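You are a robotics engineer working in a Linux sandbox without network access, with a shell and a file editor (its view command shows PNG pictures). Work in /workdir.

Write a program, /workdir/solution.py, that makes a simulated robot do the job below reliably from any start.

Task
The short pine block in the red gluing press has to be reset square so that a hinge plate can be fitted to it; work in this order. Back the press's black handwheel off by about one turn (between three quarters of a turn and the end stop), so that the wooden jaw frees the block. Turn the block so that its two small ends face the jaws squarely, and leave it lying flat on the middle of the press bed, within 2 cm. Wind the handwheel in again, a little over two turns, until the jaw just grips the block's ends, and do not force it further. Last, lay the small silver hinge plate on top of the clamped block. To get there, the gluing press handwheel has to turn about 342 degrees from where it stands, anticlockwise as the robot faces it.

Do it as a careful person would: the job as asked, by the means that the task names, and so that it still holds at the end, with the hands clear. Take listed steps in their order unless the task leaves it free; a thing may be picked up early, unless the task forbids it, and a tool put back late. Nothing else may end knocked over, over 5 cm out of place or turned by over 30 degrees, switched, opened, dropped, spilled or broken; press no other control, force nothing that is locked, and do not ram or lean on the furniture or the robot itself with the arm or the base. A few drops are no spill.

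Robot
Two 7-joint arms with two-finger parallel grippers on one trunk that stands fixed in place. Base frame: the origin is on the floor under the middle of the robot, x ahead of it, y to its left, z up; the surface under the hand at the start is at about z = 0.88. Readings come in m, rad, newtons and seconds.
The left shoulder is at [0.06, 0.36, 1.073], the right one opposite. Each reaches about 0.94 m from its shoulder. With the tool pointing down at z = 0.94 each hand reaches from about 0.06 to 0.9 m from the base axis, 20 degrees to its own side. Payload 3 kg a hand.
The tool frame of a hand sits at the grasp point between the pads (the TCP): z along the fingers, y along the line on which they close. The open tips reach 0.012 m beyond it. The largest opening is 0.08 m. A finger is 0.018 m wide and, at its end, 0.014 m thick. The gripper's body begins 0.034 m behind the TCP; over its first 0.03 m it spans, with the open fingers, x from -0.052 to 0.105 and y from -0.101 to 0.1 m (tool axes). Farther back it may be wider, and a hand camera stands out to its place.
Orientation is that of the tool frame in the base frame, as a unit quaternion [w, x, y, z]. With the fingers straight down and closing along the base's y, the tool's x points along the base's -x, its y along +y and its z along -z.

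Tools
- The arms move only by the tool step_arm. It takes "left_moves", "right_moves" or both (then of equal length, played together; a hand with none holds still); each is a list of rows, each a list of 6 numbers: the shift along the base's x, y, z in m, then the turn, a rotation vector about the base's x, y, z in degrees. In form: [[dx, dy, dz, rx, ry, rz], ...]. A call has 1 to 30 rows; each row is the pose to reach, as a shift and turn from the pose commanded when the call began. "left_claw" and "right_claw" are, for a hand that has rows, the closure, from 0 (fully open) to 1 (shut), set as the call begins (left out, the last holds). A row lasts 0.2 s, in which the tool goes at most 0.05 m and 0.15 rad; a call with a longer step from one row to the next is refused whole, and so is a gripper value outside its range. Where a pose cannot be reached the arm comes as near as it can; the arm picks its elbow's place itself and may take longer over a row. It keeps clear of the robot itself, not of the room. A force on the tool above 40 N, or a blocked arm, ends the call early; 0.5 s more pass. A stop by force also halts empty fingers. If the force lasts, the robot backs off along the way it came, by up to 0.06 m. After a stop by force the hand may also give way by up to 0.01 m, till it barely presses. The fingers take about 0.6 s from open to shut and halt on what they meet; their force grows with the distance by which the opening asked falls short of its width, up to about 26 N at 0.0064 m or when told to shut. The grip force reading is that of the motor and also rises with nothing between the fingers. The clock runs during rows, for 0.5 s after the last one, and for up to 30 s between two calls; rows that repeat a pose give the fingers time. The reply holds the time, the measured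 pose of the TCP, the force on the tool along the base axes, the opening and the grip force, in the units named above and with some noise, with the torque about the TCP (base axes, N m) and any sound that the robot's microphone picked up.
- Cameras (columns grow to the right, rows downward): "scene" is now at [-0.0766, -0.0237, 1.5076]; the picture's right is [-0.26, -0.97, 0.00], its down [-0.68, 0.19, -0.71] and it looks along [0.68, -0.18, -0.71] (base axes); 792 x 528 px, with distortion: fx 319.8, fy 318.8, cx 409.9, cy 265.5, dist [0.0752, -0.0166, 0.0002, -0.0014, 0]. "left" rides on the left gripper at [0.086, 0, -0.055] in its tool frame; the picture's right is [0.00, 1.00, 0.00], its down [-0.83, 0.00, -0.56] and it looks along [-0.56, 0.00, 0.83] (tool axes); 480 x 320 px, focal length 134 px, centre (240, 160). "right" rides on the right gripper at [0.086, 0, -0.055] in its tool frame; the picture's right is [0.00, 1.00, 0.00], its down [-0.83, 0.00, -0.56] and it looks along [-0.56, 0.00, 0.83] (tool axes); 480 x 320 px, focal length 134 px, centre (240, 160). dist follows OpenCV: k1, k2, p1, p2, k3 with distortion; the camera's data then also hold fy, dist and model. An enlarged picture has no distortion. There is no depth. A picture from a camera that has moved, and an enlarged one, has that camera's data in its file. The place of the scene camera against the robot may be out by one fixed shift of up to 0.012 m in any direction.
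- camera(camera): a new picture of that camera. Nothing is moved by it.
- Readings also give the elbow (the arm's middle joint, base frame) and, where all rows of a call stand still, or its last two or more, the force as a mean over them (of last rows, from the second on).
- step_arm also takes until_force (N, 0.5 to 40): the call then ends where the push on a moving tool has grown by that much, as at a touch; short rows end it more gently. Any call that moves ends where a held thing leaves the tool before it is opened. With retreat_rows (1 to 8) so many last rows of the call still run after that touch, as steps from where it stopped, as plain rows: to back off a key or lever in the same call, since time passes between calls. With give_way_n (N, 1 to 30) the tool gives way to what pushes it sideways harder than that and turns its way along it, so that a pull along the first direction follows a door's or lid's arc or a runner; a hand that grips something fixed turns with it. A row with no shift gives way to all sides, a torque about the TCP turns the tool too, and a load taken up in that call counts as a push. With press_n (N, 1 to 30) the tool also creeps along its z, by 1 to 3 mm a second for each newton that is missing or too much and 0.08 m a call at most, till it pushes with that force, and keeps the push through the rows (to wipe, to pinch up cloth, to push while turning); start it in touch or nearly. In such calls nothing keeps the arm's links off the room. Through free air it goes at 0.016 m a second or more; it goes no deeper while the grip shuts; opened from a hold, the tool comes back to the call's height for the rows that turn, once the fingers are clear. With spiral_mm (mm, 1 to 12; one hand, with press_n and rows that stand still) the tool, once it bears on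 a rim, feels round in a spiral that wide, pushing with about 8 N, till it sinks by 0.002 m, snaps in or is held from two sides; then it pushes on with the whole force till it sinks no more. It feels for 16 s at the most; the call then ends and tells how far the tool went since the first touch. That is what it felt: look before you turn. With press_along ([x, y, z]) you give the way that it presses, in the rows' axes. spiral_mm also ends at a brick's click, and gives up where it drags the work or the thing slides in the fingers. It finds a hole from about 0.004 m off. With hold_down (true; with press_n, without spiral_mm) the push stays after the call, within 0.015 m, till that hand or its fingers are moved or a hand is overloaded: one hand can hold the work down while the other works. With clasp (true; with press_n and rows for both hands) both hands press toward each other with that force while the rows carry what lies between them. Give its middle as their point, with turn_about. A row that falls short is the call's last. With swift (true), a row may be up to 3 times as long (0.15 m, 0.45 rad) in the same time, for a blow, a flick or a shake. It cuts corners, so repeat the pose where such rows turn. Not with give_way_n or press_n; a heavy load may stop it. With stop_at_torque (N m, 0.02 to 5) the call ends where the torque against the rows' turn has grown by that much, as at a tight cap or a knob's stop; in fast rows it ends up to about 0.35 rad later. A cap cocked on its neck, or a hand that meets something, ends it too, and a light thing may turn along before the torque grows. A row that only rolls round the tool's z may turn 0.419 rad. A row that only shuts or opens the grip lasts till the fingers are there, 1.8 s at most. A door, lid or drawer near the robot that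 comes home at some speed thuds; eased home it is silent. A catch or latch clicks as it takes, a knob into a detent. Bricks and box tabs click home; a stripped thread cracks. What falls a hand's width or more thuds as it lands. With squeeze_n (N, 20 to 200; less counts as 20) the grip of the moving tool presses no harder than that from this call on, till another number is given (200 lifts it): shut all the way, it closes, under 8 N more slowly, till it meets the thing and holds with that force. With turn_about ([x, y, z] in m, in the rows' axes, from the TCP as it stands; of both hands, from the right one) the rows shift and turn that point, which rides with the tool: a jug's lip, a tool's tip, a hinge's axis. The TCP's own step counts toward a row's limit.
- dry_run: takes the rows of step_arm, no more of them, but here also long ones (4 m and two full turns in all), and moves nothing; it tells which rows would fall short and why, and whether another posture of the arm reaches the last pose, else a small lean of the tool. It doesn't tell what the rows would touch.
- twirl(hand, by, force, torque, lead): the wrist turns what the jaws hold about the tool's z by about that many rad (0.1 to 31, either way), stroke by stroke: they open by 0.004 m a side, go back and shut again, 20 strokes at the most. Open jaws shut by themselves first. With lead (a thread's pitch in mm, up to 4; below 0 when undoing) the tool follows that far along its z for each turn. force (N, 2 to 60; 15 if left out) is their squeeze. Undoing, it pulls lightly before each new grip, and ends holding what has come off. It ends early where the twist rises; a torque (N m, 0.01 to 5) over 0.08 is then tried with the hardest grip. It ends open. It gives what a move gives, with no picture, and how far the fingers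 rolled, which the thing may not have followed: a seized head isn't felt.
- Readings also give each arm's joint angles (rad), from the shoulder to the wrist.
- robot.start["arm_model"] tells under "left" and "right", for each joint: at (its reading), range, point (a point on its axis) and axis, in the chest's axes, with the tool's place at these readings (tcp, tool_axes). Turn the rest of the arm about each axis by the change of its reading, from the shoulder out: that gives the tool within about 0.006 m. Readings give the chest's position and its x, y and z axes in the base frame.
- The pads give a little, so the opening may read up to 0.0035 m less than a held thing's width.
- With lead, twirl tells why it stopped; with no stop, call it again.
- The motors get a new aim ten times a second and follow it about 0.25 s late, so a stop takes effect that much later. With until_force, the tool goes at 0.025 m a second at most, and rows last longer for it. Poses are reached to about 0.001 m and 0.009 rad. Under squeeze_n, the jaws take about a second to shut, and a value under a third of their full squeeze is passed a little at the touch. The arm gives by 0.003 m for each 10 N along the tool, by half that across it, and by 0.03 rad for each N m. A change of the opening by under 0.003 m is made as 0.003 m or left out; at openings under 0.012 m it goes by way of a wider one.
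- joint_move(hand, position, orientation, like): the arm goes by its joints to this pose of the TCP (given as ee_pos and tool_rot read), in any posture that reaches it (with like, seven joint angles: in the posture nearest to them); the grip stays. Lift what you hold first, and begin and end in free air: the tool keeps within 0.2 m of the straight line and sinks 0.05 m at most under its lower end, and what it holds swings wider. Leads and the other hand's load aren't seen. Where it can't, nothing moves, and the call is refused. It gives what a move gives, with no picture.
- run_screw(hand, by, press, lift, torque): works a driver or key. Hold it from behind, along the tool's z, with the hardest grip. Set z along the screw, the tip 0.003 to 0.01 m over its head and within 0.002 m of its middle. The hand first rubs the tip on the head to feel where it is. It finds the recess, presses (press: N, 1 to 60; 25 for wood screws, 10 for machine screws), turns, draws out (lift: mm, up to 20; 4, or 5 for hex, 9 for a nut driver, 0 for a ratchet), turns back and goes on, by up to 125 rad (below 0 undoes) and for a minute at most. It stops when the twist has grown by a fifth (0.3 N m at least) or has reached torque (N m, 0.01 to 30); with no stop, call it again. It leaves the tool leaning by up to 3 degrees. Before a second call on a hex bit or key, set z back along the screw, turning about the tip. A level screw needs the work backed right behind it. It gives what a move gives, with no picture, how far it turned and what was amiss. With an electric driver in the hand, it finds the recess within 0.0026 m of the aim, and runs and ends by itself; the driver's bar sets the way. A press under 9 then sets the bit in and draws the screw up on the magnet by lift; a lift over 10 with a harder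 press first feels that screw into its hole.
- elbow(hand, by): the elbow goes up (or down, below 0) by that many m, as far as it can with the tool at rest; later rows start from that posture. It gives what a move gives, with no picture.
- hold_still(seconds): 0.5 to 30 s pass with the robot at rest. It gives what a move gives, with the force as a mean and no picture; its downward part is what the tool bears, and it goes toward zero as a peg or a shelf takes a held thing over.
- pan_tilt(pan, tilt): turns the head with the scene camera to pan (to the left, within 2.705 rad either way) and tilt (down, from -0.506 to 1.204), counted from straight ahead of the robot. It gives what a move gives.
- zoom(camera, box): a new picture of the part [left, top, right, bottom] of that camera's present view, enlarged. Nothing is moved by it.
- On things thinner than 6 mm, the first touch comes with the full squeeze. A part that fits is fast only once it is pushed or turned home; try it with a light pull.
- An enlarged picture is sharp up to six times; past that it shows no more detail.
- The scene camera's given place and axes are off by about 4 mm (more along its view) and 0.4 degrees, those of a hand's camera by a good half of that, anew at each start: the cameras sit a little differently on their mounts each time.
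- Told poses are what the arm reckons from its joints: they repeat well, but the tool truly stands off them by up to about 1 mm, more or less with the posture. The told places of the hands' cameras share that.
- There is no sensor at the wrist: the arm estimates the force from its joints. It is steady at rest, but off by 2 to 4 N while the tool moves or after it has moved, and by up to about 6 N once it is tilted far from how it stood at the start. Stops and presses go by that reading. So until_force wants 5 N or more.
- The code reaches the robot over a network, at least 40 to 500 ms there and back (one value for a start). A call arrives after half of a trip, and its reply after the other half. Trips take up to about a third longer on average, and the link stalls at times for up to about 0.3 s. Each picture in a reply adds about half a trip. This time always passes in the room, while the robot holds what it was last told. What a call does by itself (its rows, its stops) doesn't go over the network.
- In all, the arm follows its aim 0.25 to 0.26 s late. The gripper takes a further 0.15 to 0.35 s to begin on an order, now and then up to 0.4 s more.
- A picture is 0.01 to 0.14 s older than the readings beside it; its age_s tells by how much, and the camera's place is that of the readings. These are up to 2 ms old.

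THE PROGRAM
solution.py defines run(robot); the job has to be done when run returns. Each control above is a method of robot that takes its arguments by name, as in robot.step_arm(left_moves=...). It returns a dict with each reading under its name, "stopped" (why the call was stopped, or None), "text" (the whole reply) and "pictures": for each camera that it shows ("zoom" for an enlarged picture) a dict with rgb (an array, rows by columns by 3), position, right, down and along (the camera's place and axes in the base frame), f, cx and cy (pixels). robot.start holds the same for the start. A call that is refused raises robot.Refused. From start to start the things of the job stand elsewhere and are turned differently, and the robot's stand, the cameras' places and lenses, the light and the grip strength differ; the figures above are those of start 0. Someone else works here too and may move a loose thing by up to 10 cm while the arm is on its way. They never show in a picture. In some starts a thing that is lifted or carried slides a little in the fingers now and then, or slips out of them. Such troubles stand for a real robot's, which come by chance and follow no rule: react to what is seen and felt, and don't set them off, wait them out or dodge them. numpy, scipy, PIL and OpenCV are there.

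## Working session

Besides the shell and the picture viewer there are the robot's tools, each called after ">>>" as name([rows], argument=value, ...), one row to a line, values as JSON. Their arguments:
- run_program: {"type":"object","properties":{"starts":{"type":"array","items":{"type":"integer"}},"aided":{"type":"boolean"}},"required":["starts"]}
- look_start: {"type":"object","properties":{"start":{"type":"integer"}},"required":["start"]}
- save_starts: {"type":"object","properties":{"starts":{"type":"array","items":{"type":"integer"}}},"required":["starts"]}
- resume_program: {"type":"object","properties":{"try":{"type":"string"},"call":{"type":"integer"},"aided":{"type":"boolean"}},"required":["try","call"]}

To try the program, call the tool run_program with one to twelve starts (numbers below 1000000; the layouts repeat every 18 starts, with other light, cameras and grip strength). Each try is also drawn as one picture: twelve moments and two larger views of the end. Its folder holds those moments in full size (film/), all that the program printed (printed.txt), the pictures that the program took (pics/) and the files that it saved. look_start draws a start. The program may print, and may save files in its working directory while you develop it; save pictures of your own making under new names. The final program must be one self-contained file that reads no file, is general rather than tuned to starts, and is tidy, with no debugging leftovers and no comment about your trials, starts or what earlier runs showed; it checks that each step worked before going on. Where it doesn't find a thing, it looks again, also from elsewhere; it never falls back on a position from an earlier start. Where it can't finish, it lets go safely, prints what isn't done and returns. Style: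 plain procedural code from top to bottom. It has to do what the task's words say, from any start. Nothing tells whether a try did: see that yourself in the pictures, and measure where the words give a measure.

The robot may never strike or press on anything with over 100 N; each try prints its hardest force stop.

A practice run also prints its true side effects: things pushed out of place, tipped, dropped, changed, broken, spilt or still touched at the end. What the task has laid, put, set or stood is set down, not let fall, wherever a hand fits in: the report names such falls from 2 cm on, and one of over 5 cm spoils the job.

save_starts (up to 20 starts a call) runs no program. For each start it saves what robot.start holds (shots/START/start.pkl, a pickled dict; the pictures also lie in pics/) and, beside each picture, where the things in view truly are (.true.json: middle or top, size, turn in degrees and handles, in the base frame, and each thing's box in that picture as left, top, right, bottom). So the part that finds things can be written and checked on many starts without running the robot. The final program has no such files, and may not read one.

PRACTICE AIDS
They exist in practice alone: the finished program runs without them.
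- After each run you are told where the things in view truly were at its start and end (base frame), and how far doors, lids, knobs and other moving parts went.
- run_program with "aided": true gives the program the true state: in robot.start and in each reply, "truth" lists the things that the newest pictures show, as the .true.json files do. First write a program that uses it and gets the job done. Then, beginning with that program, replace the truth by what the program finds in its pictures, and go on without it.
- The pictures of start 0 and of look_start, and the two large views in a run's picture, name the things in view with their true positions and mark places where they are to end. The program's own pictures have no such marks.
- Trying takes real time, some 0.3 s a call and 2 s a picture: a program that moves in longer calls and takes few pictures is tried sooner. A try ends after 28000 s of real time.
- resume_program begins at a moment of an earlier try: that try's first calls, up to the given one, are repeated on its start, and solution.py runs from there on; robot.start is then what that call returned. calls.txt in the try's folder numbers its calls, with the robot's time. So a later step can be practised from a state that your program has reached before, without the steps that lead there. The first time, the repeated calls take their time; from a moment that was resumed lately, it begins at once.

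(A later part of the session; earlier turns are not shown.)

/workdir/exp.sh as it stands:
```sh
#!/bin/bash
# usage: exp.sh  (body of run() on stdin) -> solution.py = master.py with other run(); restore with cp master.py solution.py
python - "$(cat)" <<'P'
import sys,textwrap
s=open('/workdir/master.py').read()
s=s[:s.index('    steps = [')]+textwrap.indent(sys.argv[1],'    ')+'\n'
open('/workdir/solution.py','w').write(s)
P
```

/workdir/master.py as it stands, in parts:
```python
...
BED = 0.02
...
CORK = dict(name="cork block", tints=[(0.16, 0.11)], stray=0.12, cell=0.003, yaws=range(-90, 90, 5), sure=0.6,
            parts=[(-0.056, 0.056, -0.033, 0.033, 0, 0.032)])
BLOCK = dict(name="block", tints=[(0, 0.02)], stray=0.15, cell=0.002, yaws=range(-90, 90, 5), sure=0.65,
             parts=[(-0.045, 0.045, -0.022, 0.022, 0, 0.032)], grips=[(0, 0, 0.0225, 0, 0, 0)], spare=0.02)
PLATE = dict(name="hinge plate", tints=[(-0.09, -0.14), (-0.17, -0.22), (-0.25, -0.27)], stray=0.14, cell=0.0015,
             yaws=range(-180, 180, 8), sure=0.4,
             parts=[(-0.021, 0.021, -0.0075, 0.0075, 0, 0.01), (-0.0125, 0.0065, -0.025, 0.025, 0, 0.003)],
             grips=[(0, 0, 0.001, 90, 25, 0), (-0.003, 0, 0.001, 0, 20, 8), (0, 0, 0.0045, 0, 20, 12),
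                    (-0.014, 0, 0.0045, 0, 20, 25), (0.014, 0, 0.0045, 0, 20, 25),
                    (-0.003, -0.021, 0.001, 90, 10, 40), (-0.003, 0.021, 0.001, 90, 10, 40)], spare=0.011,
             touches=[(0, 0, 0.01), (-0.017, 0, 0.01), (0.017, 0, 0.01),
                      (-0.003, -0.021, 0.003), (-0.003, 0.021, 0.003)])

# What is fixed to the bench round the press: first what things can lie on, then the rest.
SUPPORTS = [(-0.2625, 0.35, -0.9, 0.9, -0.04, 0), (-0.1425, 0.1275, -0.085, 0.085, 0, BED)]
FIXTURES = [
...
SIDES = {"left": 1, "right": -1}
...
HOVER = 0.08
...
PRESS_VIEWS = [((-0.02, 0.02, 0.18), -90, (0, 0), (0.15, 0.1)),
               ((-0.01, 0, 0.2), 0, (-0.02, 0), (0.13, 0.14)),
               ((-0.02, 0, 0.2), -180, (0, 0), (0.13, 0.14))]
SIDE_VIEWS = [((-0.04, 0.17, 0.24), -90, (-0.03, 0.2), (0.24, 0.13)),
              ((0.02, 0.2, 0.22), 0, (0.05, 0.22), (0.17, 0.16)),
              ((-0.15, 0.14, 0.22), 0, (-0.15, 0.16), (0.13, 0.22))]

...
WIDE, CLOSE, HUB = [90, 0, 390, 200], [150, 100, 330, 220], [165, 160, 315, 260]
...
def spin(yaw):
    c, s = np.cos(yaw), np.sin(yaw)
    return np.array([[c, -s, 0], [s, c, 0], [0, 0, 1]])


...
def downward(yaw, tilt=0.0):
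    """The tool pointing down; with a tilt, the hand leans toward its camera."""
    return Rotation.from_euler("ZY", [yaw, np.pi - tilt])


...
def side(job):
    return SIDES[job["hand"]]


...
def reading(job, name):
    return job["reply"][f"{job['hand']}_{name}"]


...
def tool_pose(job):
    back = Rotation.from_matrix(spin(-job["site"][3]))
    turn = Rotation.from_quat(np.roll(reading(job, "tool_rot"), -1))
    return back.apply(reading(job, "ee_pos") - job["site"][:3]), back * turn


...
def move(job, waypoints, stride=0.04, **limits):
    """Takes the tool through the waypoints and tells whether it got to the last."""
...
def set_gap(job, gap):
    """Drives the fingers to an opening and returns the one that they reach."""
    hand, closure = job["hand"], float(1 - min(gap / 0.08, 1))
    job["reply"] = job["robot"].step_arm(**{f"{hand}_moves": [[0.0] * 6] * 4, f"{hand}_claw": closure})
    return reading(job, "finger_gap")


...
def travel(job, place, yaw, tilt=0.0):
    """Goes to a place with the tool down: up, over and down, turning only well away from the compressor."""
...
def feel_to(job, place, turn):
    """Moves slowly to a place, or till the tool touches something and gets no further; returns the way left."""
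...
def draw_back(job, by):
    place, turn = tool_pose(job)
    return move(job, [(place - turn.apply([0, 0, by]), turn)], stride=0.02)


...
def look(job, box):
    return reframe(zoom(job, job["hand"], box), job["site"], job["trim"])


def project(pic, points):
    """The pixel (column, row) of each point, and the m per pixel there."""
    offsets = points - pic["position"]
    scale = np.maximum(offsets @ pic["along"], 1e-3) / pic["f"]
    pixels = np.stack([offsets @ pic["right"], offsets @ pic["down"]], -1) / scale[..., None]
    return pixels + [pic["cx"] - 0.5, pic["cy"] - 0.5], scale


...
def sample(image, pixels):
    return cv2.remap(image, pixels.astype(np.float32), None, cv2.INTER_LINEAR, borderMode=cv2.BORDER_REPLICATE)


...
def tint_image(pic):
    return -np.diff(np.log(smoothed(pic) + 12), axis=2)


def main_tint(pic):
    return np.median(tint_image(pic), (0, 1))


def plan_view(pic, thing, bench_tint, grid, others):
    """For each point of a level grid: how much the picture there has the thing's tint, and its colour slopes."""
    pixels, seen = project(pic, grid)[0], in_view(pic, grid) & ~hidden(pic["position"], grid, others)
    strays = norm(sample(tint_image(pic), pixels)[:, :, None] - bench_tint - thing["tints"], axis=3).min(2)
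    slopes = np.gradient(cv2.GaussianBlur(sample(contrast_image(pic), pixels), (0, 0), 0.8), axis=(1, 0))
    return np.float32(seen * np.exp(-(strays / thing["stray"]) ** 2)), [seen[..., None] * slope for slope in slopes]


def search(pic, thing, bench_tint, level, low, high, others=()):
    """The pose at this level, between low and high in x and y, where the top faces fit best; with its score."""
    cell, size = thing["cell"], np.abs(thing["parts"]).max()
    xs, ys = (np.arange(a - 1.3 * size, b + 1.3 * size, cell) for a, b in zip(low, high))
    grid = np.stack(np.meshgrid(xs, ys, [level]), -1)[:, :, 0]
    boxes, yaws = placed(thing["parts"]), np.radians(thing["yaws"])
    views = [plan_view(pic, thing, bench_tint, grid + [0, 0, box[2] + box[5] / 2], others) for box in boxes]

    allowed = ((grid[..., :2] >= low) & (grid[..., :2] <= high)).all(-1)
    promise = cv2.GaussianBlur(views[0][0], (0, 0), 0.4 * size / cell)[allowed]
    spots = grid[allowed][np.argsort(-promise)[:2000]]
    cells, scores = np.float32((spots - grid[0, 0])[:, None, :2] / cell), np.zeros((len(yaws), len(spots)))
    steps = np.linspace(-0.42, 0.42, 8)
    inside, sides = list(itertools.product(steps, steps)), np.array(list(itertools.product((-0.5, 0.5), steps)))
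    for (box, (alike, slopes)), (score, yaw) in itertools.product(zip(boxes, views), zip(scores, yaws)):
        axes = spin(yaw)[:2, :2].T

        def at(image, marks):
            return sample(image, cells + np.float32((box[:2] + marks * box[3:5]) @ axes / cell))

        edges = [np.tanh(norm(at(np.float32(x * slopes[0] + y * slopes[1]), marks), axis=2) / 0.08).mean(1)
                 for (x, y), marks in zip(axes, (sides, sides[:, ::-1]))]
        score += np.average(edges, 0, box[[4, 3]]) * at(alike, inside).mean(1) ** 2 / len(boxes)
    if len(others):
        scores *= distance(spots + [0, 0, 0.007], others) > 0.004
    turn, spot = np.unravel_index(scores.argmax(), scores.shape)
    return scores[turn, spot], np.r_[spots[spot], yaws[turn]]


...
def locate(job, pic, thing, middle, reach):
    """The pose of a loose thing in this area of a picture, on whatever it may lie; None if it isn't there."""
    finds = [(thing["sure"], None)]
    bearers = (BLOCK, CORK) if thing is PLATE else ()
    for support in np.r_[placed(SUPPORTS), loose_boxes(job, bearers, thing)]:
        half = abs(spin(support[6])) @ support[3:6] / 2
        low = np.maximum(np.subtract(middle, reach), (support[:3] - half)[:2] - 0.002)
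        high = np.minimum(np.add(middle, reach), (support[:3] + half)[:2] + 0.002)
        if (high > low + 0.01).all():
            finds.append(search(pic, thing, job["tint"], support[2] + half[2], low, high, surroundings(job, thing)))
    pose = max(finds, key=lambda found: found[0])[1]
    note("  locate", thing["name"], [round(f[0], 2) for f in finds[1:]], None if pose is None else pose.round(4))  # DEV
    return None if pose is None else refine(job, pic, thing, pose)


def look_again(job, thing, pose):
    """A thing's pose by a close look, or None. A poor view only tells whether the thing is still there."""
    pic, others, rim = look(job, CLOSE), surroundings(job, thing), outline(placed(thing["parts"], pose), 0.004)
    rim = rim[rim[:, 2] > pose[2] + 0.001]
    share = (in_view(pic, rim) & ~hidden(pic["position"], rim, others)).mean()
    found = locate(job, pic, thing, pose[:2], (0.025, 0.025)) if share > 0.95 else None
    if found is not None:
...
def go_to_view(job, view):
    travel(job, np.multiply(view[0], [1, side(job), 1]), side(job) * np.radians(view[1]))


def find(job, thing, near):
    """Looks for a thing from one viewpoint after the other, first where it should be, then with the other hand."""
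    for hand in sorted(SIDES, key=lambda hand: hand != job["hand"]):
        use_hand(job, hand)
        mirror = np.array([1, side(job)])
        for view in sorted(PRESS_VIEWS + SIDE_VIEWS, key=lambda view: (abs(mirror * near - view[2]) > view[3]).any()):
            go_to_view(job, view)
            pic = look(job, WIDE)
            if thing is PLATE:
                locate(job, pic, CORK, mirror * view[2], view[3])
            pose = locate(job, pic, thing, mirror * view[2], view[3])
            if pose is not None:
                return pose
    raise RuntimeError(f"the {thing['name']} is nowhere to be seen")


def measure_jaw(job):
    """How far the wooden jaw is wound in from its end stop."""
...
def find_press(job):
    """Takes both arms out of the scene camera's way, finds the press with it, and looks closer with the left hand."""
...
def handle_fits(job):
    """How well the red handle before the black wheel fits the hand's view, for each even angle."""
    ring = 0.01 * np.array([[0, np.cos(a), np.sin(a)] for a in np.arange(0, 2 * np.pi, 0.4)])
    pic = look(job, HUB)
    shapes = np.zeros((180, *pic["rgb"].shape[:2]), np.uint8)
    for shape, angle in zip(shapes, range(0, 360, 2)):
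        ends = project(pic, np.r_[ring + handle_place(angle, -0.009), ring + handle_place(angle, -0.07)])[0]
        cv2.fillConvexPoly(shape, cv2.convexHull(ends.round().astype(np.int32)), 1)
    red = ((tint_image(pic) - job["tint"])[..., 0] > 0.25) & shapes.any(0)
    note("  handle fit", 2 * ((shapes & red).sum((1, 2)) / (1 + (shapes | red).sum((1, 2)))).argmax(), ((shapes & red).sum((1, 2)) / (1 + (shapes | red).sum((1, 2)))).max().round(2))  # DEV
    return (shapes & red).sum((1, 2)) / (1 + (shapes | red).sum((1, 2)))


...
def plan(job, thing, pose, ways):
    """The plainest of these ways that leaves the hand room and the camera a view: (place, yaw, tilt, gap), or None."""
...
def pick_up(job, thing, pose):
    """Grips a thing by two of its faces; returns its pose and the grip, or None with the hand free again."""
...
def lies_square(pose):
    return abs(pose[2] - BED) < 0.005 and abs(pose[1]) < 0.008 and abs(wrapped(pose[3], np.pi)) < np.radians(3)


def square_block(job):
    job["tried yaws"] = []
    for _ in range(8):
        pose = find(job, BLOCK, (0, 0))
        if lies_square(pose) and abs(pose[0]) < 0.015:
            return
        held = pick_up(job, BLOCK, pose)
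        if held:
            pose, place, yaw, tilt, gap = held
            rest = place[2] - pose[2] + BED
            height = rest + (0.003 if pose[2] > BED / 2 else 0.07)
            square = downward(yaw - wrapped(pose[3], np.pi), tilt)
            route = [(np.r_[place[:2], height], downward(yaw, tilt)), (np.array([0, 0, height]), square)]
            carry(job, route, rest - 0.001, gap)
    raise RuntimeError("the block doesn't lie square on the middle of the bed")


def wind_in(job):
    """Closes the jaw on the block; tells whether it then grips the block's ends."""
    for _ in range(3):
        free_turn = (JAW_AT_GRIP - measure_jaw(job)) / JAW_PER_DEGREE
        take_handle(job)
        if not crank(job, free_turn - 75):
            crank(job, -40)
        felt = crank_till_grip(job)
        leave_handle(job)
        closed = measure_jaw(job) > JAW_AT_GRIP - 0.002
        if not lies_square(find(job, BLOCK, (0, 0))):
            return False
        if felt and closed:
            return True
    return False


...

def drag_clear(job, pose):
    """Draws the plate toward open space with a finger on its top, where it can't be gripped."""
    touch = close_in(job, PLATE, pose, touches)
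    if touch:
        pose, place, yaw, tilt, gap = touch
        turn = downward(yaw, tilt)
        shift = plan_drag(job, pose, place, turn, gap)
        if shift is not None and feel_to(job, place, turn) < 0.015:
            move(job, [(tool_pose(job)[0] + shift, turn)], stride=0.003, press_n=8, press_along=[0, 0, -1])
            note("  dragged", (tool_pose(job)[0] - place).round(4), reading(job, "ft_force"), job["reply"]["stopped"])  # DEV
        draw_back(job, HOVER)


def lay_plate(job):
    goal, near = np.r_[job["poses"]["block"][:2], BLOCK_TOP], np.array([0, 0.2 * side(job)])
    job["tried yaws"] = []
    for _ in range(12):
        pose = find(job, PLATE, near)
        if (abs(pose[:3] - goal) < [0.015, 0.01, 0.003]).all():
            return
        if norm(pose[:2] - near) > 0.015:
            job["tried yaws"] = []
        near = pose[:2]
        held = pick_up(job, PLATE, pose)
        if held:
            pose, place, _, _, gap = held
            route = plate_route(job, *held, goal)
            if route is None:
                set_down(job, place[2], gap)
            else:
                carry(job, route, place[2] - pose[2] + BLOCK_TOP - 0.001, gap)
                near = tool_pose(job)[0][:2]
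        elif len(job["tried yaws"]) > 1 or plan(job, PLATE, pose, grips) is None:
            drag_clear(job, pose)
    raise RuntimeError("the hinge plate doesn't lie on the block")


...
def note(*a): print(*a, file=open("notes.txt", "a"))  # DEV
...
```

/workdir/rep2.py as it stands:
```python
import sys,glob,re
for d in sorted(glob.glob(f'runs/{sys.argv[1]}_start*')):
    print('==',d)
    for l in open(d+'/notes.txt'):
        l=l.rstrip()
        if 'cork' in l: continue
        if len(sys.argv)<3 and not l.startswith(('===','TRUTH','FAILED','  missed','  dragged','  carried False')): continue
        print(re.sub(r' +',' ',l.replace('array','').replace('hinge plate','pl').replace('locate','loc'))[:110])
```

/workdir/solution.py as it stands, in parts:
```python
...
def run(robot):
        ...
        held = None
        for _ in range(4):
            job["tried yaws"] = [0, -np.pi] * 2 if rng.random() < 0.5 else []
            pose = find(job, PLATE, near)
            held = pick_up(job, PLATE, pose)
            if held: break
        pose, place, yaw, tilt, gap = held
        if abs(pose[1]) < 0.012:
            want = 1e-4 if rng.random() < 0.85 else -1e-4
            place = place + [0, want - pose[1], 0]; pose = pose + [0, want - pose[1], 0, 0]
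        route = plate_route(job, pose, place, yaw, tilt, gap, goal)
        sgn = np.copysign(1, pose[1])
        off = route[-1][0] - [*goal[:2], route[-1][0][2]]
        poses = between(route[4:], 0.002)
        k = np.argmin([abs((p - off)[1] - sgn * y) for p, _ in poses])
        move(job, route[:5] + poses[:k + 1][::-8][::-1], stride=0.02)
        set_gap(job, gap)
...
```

```bash
cd /workdir && python - <<'E'
s=open('master.py').read()
def rep(a,b,n=1):
    global s
    assert s.count(a)==n,(s.count(a),a)
    s=s.replace(a,b)
rep('''                      (-0.003, -0.021, 0.003), (-0.003, 0.021, 0.003)])
''','''                      (-0.003, -0.021, 0.003), (-0.003, 0.021, 0.003)])
UPTURNED_PLATE = dict(PLATE, parts=[PLATE["parts"][0], (-0.0125, 0.0065, -0.025, 0.025, 0.007, 0.01)],
                      grips=[(0, 0, 0.001, 90, 25, 0), (-0.003, 0, 0.005, 0, 20, 8)])
''')
rep('''(-0.03, 0.2), (0.24, 0.13))''','''(-0.025, 0.2), (0.23, 0.13))''')
rep('''(-0.15, 0.16), (0.13, 0.22))''','''(-0.14, 0.16), (0.115, 0.22))''')
rep('''    bearers = (BLOCK, CORK) if thing is PLATE else ()
''','''    bearers = (BLOCK, CORK) if thing["name"] == PLATE["name"] else ()
''')
rep('''    """Looks for a thing from one viewpoint after the other, first where it should be, then with the other hand."""''',
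    '''    """A thing's pose or None, from view after view: first where it should be, and last with the other hand."""''')
rep('''    raise RuntimeError(f"the {thing['name']} is nowhere to be seen")
''','''    return None


def find_block(job):
    pose = find(job, BLOCK, (0, 0))
    if pose is None:
        raise RuntimeError("the block is nowhere to be seen")
    return pose
''')
rep('''        pose = find(job, BLOCK, (0, 0))
        if lies_square''','''        pose = find_block(job)
        if lies_square''')
rep('''lies_square(find(job, BLOCK, (0, 0)))''','''lies_square(find_block(job))''')
rep('''def main_tint(pic):
    return np.median(tint_image(pic), (0, 1))
''','''def main_tint(pic):
    return np.median(tint_image(pic), (0, 1))


def red_image(job, pic):
    return np.uint8((tint_image(pic) - job["tint"])[..., 0] > 0.25)


def level_grid(low, high, level, cell):
    return np.stack(np.meshgrid(*map(np.arange, low, high, (cell, cell)), [level]), -1)[:, :, 0]
''')
rep('''    xs, ys = (np.arange(a - 1.3 * size, b + 1.3 * size, cell) for a, b in zip(low, high))
    grid = np.stack(np.meshgrid(xs, ys, [level]), -1)[:, :, 0]
''','''    grid = level_grid(np.subtract(low, 1.3 * size), np.add(high, 1.3 * size), level, cell)
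''')
rep('''    red = ((tint_image(pic) - job["tint"])[..., 0] > 0.25) & shapes.any(0)
''','''    red = red_image(job, pic) & shapes.any(0)
''')
rep('''def drag_clear(job, pose):''','''def drag(job, shift):
    place, turn = tool_pose(job)
    move(job, [(place + shift, turn)], stride=0.002, press_n=8, press_along=[0, 0, -1])
    note("  dragged", (tool_pose(job)[0] - place).round(4), reading(job, "ft_force"), job["reply"]["stopped"])  # DEV


def drag_clear(job, pose):''')
rep('''            move(job, [(tool_pose(job)[0] + shift, turn)], stride=0.003, press_n=8, press_along=[0, 0, -1])
            note("  dragged", (tool_pose(job)[0] - place).round(4), reading(job, "ft_force"), job["reply"]["stopped"])  # DEV
        draw_back(job, HOVER)
''','''            drag(job, shift)
        draw_back(job, HOVER)


def drag_off_block(job):
    """Draws the plate flat if it leans on the block's side, known there by covering the red bed; tells if it did."""
    go_to_view(job, PRESS_VIEWS[1])
    pic, yaw = look(job, WIDE), -np.pi * side(job)
    for outward in SIDES.values():
        strip = level_grid((-0.02, 0.028), (0.05, 0.046), 0.04, 0.002) * [1, outward, 1]
        covered = sample(red_image(job, pic), project(pic, strip)[0]) == 0
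        note("  covered", covered.mean().round(2))  # DEV
        if covered.mean() > 0.15:
            place = np.array([strip[covered][:, 0].mean(), outward * 0.04, BED + 0.02])
            set_gap(job, 0)
            if travel(job, place + [0, 0, 0.04], yaw):
                feel_to(job, place, downward(yaw))
                drag(job, [0, outward * 0.025, 0])
                draw_back(job, HOVER)
                return True
    return False
''')
rep('''        pose = find(job, PLATE, near)
        if (abs(pose[:3] - goal)''','''        pose = find(job, PLATE, near)
        if pose is None:
            if not drag_off_block(job):
                raise RuntimeError("the hinge plate is nowhere to be seen")
            continue
        if (abs(pose[:3] - goal)''')
rep('''        near = pose[:2]
        held = pick_up(job, PLATE, pose)
''','''        near = pose[:2]
        plate = UPTURNED_PLATE if len(job["tried yaws"]) == 1 else PLATE
        held = pick_up(job, plate, pose)
''')
rep('''plan(job, PLATE, pose, grips) is None:
            drag_clear''','''plan(job, plate, pose, grips) is None:
            drag_clear''')
rep('''def lay_plate(job):
''','''def lay_plate(job):
    """Lays the plate on the block. After a miss it is taken as lying upside down, after two it is dragged clear."""
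''')
open('master.py','w').write(s)
E
python -m py_compile master.py; awk 'length > 120 && !/# DEV/ {print FNR": "$0}' master.py
for s in 2 5 4 12; do echo $s; grep -n " camera " runs/027_start$s/log.txt | cut -c1-40 | tr '\n' ';'; echo; done
cat > v/rec_body.txt <<'E'
find_press(job)
measure_jaw(job); find_block(job)
def truth(tag):
    r = job["robot"].camera(camera=job["hand"])
    for t in r.get("truth", []):
        if t.get("name") == "hinge plate":
            note("TRUTH", tag, ((np.array(t["centre"]) - job["site"][:3]) @ spin(job["site"][3])).round(3), t["yaw"], t["tilt"])
truth("before")
try:
    lay_plate(job)
except RuntimeError as e:
    note("FAILED", e)
truth("after")
E
./exp.sh < v/rec_body.txt
```

```text
2
193:193 camera truth<run<<module><_run_c;511:511 camera truth<run<<module><_run_c;
5
192:192 camera truth<run<<module><_run_c;234:234 camera truth<run<<module><_run_c;
4
223:223 camera truth<run<<module><_run_c;257:257 camera truth<run<<module><_run_c;273:273 camera truth<run<<module><_run_c;511:511 camera truth<run<<module><_run_c;
12
193:193 camera truth<run<<module><_run_c;211:211 camera truth<run<<module><_run_c;227:227 camera truth<run<<module><_run_c;479:479 camera truth<run<<module><_run_c;
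```

>>> resume_program(try="027_start5", call=190, aided=true)

```text
start 5: the program ran to its end; ended at 615 s after 88 calls; force stops 0; side effects: none; picture: runs/028_start5/film.png
truly, at the start (base frame, m): gluing press handwheel middle [0.278, -0.107, 0.952], turned to 432.0 degrees (shut 0.0, open 1080.0); pine offcut middle [0.568, -0.055, 0.916], turned 26.0 degrees; gluing press bed top [0.563, -0.1, 0.9], turned -90.0 degrees; hinge plate middle [0.605, 0.078, 0.885], turned -121.0 degrees; front right screw middle [0.47, 0.239, 0.982], turned to 0.0 degrees (shut 0.0, open 1800.0); front right screw thread middle [0.47, 0.239, 0.962], slid to 0.0 (shut 0.0, open 0.015); cork sanding block middle [0.468, 0.15, 0.896], turned 8.0 degrees; gluing press jaw middle [0.503, -0.1, 0.922], slid to 0.012 (shut 0.0, open 0.03); glue pot switch middle [0.596, -0.518, 0.906], turned to -7.0 degrees (shut -7.0, open 7.0); compressor relief pull middle [0.712, -0.07, 1.01], slid to -0.0 (shut 0.0, open 0.008); compressor fan middle [0.825, -0.096, 1.12], turned to 0.0 degrees (shut 0.0, open 360.0); odd fixings drawer middle [0.845, -0.103, 1.226], slid to 0.0 (shut 0.0, open 0.13); glue brush middle [0.408, -0.562, 0.887], turned 80.0 degrees; compressor regulator middle [0.74, 0.005, 1.13], turned to -0.0 degrees (shut 0.0, open 180.0); glue pot plug middle [0.913, -0.27, 1.059], turned -90.0 degrees; drill bits drawer middle [0.845, -0.103, 1.307], slid to -0.0 (shut 0.0, open 0.13)
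truly, at the end (base frame, m): gluing press handwheel middle [0.278, -0.098, 0.943], turned to 913.4 degrees (shut 0.0, open 1080.0); pine offcut middle [0.575, -0.099, 0.916], turned 0.0 degrees; gluing press bed top [0.563, -0.1, 0.9], turned -90.0 degrees; hinge plate middle [0.576, -0.097, 0.937], turned -90.0 degrees; gluing press jaw middle [0.516, -0.1, 0.922], slid to 0.0254 (shut 0.0, open 0.03); compressor relief pull middle [0.712, -0.07, 1.01], slid to -0.0 (shut 0.0, open 0.008); compressor regulator middle [0.74, 0.005, 1.13], turned to -0.0 degrees (shut 0.0, open 180.0); front right screw middle [0.47, 0.239, 0.982], turned to 0.0 degrees (shut 0.0, open 1800.0); compressor switch middle [0.748, 0.05, 1.08], turned to -7.0 degrees (shut -7.0, open 7.0); front left screw middle [0.47, 0.501, 0.982], turned to 0.0 degrees (shut 0.0, open 1800.0); front left screw thread middle [0.47, 0.501, 0.962], slid to 0.0 (shut 0.0, open 0.015); cork sanding block middle [0.468, 0.15, 0.896], turned 8.0 degrees; odd fixings drawer middle [0.845, -0.103, 1.226], slid to 0.0 (shut 0.0, open 0.13); compressor drain valve middle [0.715, 0.153, 0.935], turned to -0.0 degrees (shut 0.0, open 90.0); thick packers drawer middle [0.845, 0.033, 1.226], slid to -0.0 (shut 0.0, open 0.13); drill bits drawer middle [0.845, -0.103, 1.307], slid to -0.0 (shut 0.0, open 0.13)
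truly, parts that move: gluing press handwheel turns from 0 (shut) to 1080 (open) degrees: 432 at the start, 86.3 to 913.4 on the way, 913.4 at the end; front right screw turns from 0 (shut) to 1800 (open) degrees: 0 at the start, 0 to 0 on the way, 0 at the end; front right screw thread slides from 0 (shut) to 15 (open) mm: 0 at the start, 0 to 0 on the way, 0 at the end; gluing press jaw slides from 0 (shut) to 30 (open) mm: 12 at the start, 2.4 to 25.4 on the way, 25.4 at the end; glue pot switch turns from -7 (shut) to 7 (open) degrees: -7 at the start, -7 to -7 on the way, -7 at the end; compressor relief pull slides from 0 (shut) to 8 (open) mm: -0 at the start, -0 to -0 on the way, -0 at the end; compressor fan turns from 0 (shut) to 360 (open) degrees: 0 at the start, 0 to 0 on the way, 0 at the end; odd fixings drawer slides from 0 (shut) to 130 (open) mm: 0 at the start, 0 to 0 on the way, 0 at the end
```

>>> resume_program(try="027_start4", call=271, aided=true)

```text
start 4: the program ran to its end; ended at 701 s after 78 calls; force stops 0; side effects: none; picture: runs/029_start4/film.png
truly, at the start (base frame, m): gluing press handwheel middle [0.228, -0.057, 0.952], turned to 432.0 degrees (shut 0.0, open 1080.0); pine offcut middle [0.518, -0.005, 0.916], turned 26.0 degrees; gluing press bed top [0.513, -0.05, 0.9], turned -90.0 degrees; hinge plate middle [0.424, 0.081, 0.885], turned -118.0 degrees; compressor switch middle [0.698, 0.1, 1.08], turned to -7.0 degrees (shut -7.0, open 7.0); front right screw middle [0.42, 0.289, 0.982], turned to 0.0 degrees (shut 0.0, open 1800.0); compressor regulator middle [0.69, 0.055, 1.13], turned to -0.0 degrees (shut 0.0, open 180.0); compressor drain valve middle [0.665, 0.203, 0.935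], turned to -0.0 degrees (shut 0.0, open 90.0); cork sanding block middle [0.405, 0.2, 0.896], turned 8.0 degrees; thin packers drawer middle [0.795, 0.219, 1.226], slid to 0.0 (shut 0.0, open 0.13); compressor relief pull middle [0.662, -0.02, 1.01], slid to -0.0 (shut 0.0, open 0.008); thick packers drawer middle [0.795, 0.083, 1.226], slid to -0.0 (shut 0.0, open 0.13); brown plugs drawer middle [0.795, 0.219, 1.307], slid to 0.0 (shut 0.0, open 0.13); coach screws drawer middle [0.795, 0.083, 1.307], slid to 0.0 (shut 0.0, open 0.13); odd fixings drawer middle [0.795, -0.053, 1.226], slid to 0.0 (shut 0.0, open 0.13); gluing press jaw middle [0.453, -0.05, 0.922], slid to 0.012 (shut 0.0, open 0.03)
truly, at the end (base frame, m): gluing press handwheel middle [0.228, -0.048, 0.943], turned to 913.3 degrees (shut 0.0, open 1080.0); pine offcut middle [0.525, -0.051, 0.916], turned 0.0 degrees; gluing press bed top [0.513, -0.05, 0.9], turned -90.0 degrees; hinge plate middle [0.526, -0.053, 0.937], turned 180.0 degrees; gluing press jaw middle [0.466, -0.05, 0.922], slid to 0.0254 (shut 0.0, open 0.03); compressor relief pull middle [0.662, -0.02, 1.01], slid to -0.0 (shut 0.0, open 0.008); compressor fan middle [0.775, -0.046, 1.12], turned to 0.0 degrees (shut 0.0, open 360.0); cork sanding block middle [0.405, 0.2, 0.896], turned 8.0 degrees; air clamp ram middle [0.4, -0.74, 0.968], slid to -0.0 (shut 0.0, open 0.045); compressor drain valve middle [0.665, 0.203, 0.935], turned to -0.0 degrees (shut 0.0, open 90.0); odd fixings drawer middle [0.795, -0.053, 1.226], slid to 0.0 (shut 0.0, open 0.13); thick packers drawer middle [0.795, 0.083, 1.226], slid to -0.0 (shut 0.0, open 0.13); glue brush middle [0.358, -0.512, 0.887], turned 80.0 degrees; carpenter pencil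 middle [0.78, 0.149, 0.884], turned 70.0 degrees; air clamp valve middle [0.397, -0.835, 0.943], turned to 0.0 degrees (shut 0.0, open 90.0); glue pot switch middle [0.546, -0.468, 0.906], turned to -7.0 degrees (shut -7.0, open 7.0)
truly, parts that move: gluing press handwheel turns from 0 (shut) to 1080 (open) degrees: 432 at the start, 88 to 913.4 on the way, 913.3 at the end; compressor switch turns from -7 (shut) to 7 (open) degrees: -7 at the start, -7 to -7 on the way, -7 at the end; front right screw turns from 0 (shut) to 1800 (open) degrees: 0 at the start, 0 to 0 on the way, 0 at the end; compressor regulator turns from 0 (shut) to 180 (open) degrees: -0 at the start, -0 to -0 on the way, -0 at the end; compressor drain valve turns from 0 (shut) to 90 (open) degrees: -0 at the start, -0 to -0 on the way, -0 at the end; thin packers drawer slides from 0 (shut) to 130 (open) mm: 0 at the start, 0 to 0 on the way, 0 at the end; compressor relief pull slides from 0 (shut) to 8 (open) mm: -0 at the start, -0 to -0 on the way, -0 at the end; thick packers drawer slides from 0 (shut) to 130 (open) mm: -0 at the start, -0 to -0 on the way, -0 at the end
```

```bash
cd /workdir && cp master.py v/sol_6.py; for r in 028_start5 029_start4; do echo == $r; grep -E "TRUTH|covered|dragged|missed|holds|carried|FAILED" runs/$r/notes.txt | cut -c1-90; done
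sed -i 's/pose = find(job, PLATE, near)$/pose = find(job, PLATE, near)/; s/rng.random() < 0.85/rng.random() < 1.0/' v/drop_body.txt
sed -e 's/DROPS/rng.uniform(0.015, 0.112, 7)/' -e 's/SEED/1/' -e 's/^PRE$/back_off(job); square_block(job); wind_in(job)/' v/drop_body.txt | ./exp.sh; python -m py_compile solution.py
```

```text
== 028_start5
TRUTH before [0.003 0.036 0.04 ] -108.0 57
  covered 0.52
  dragged [0.001  0.0242 0.    ] [-1.4, -1.6, 8.0] None
  holds 0.0189 [-0.0004  0.0001 -0.0001]
  carried True None 0.0189 [0.032 0.004 0.078]
TRUTH after [0.012 0.002 0.057] -90.0 0
== 029_start4
TRUTH before [0.01  0.062 0.025] -173.0 180
  missed 0.0258 [ 0.0005 -0.0008  0.0055]
  dragged [-0.0163  0.0091 -0.0005] [1.9, 1.1, 7.5] None
  missed 0.026 [ 0.0006 -0.0015  0.0054]
  holds 0.0488 [ 0.0002 -0.0013  0.0005]
  carried True None 0.0488 [ 0.014 -0.002  0.082]
TRUTH after [ 0.014 -0.002  0.057] 180.0 180
```

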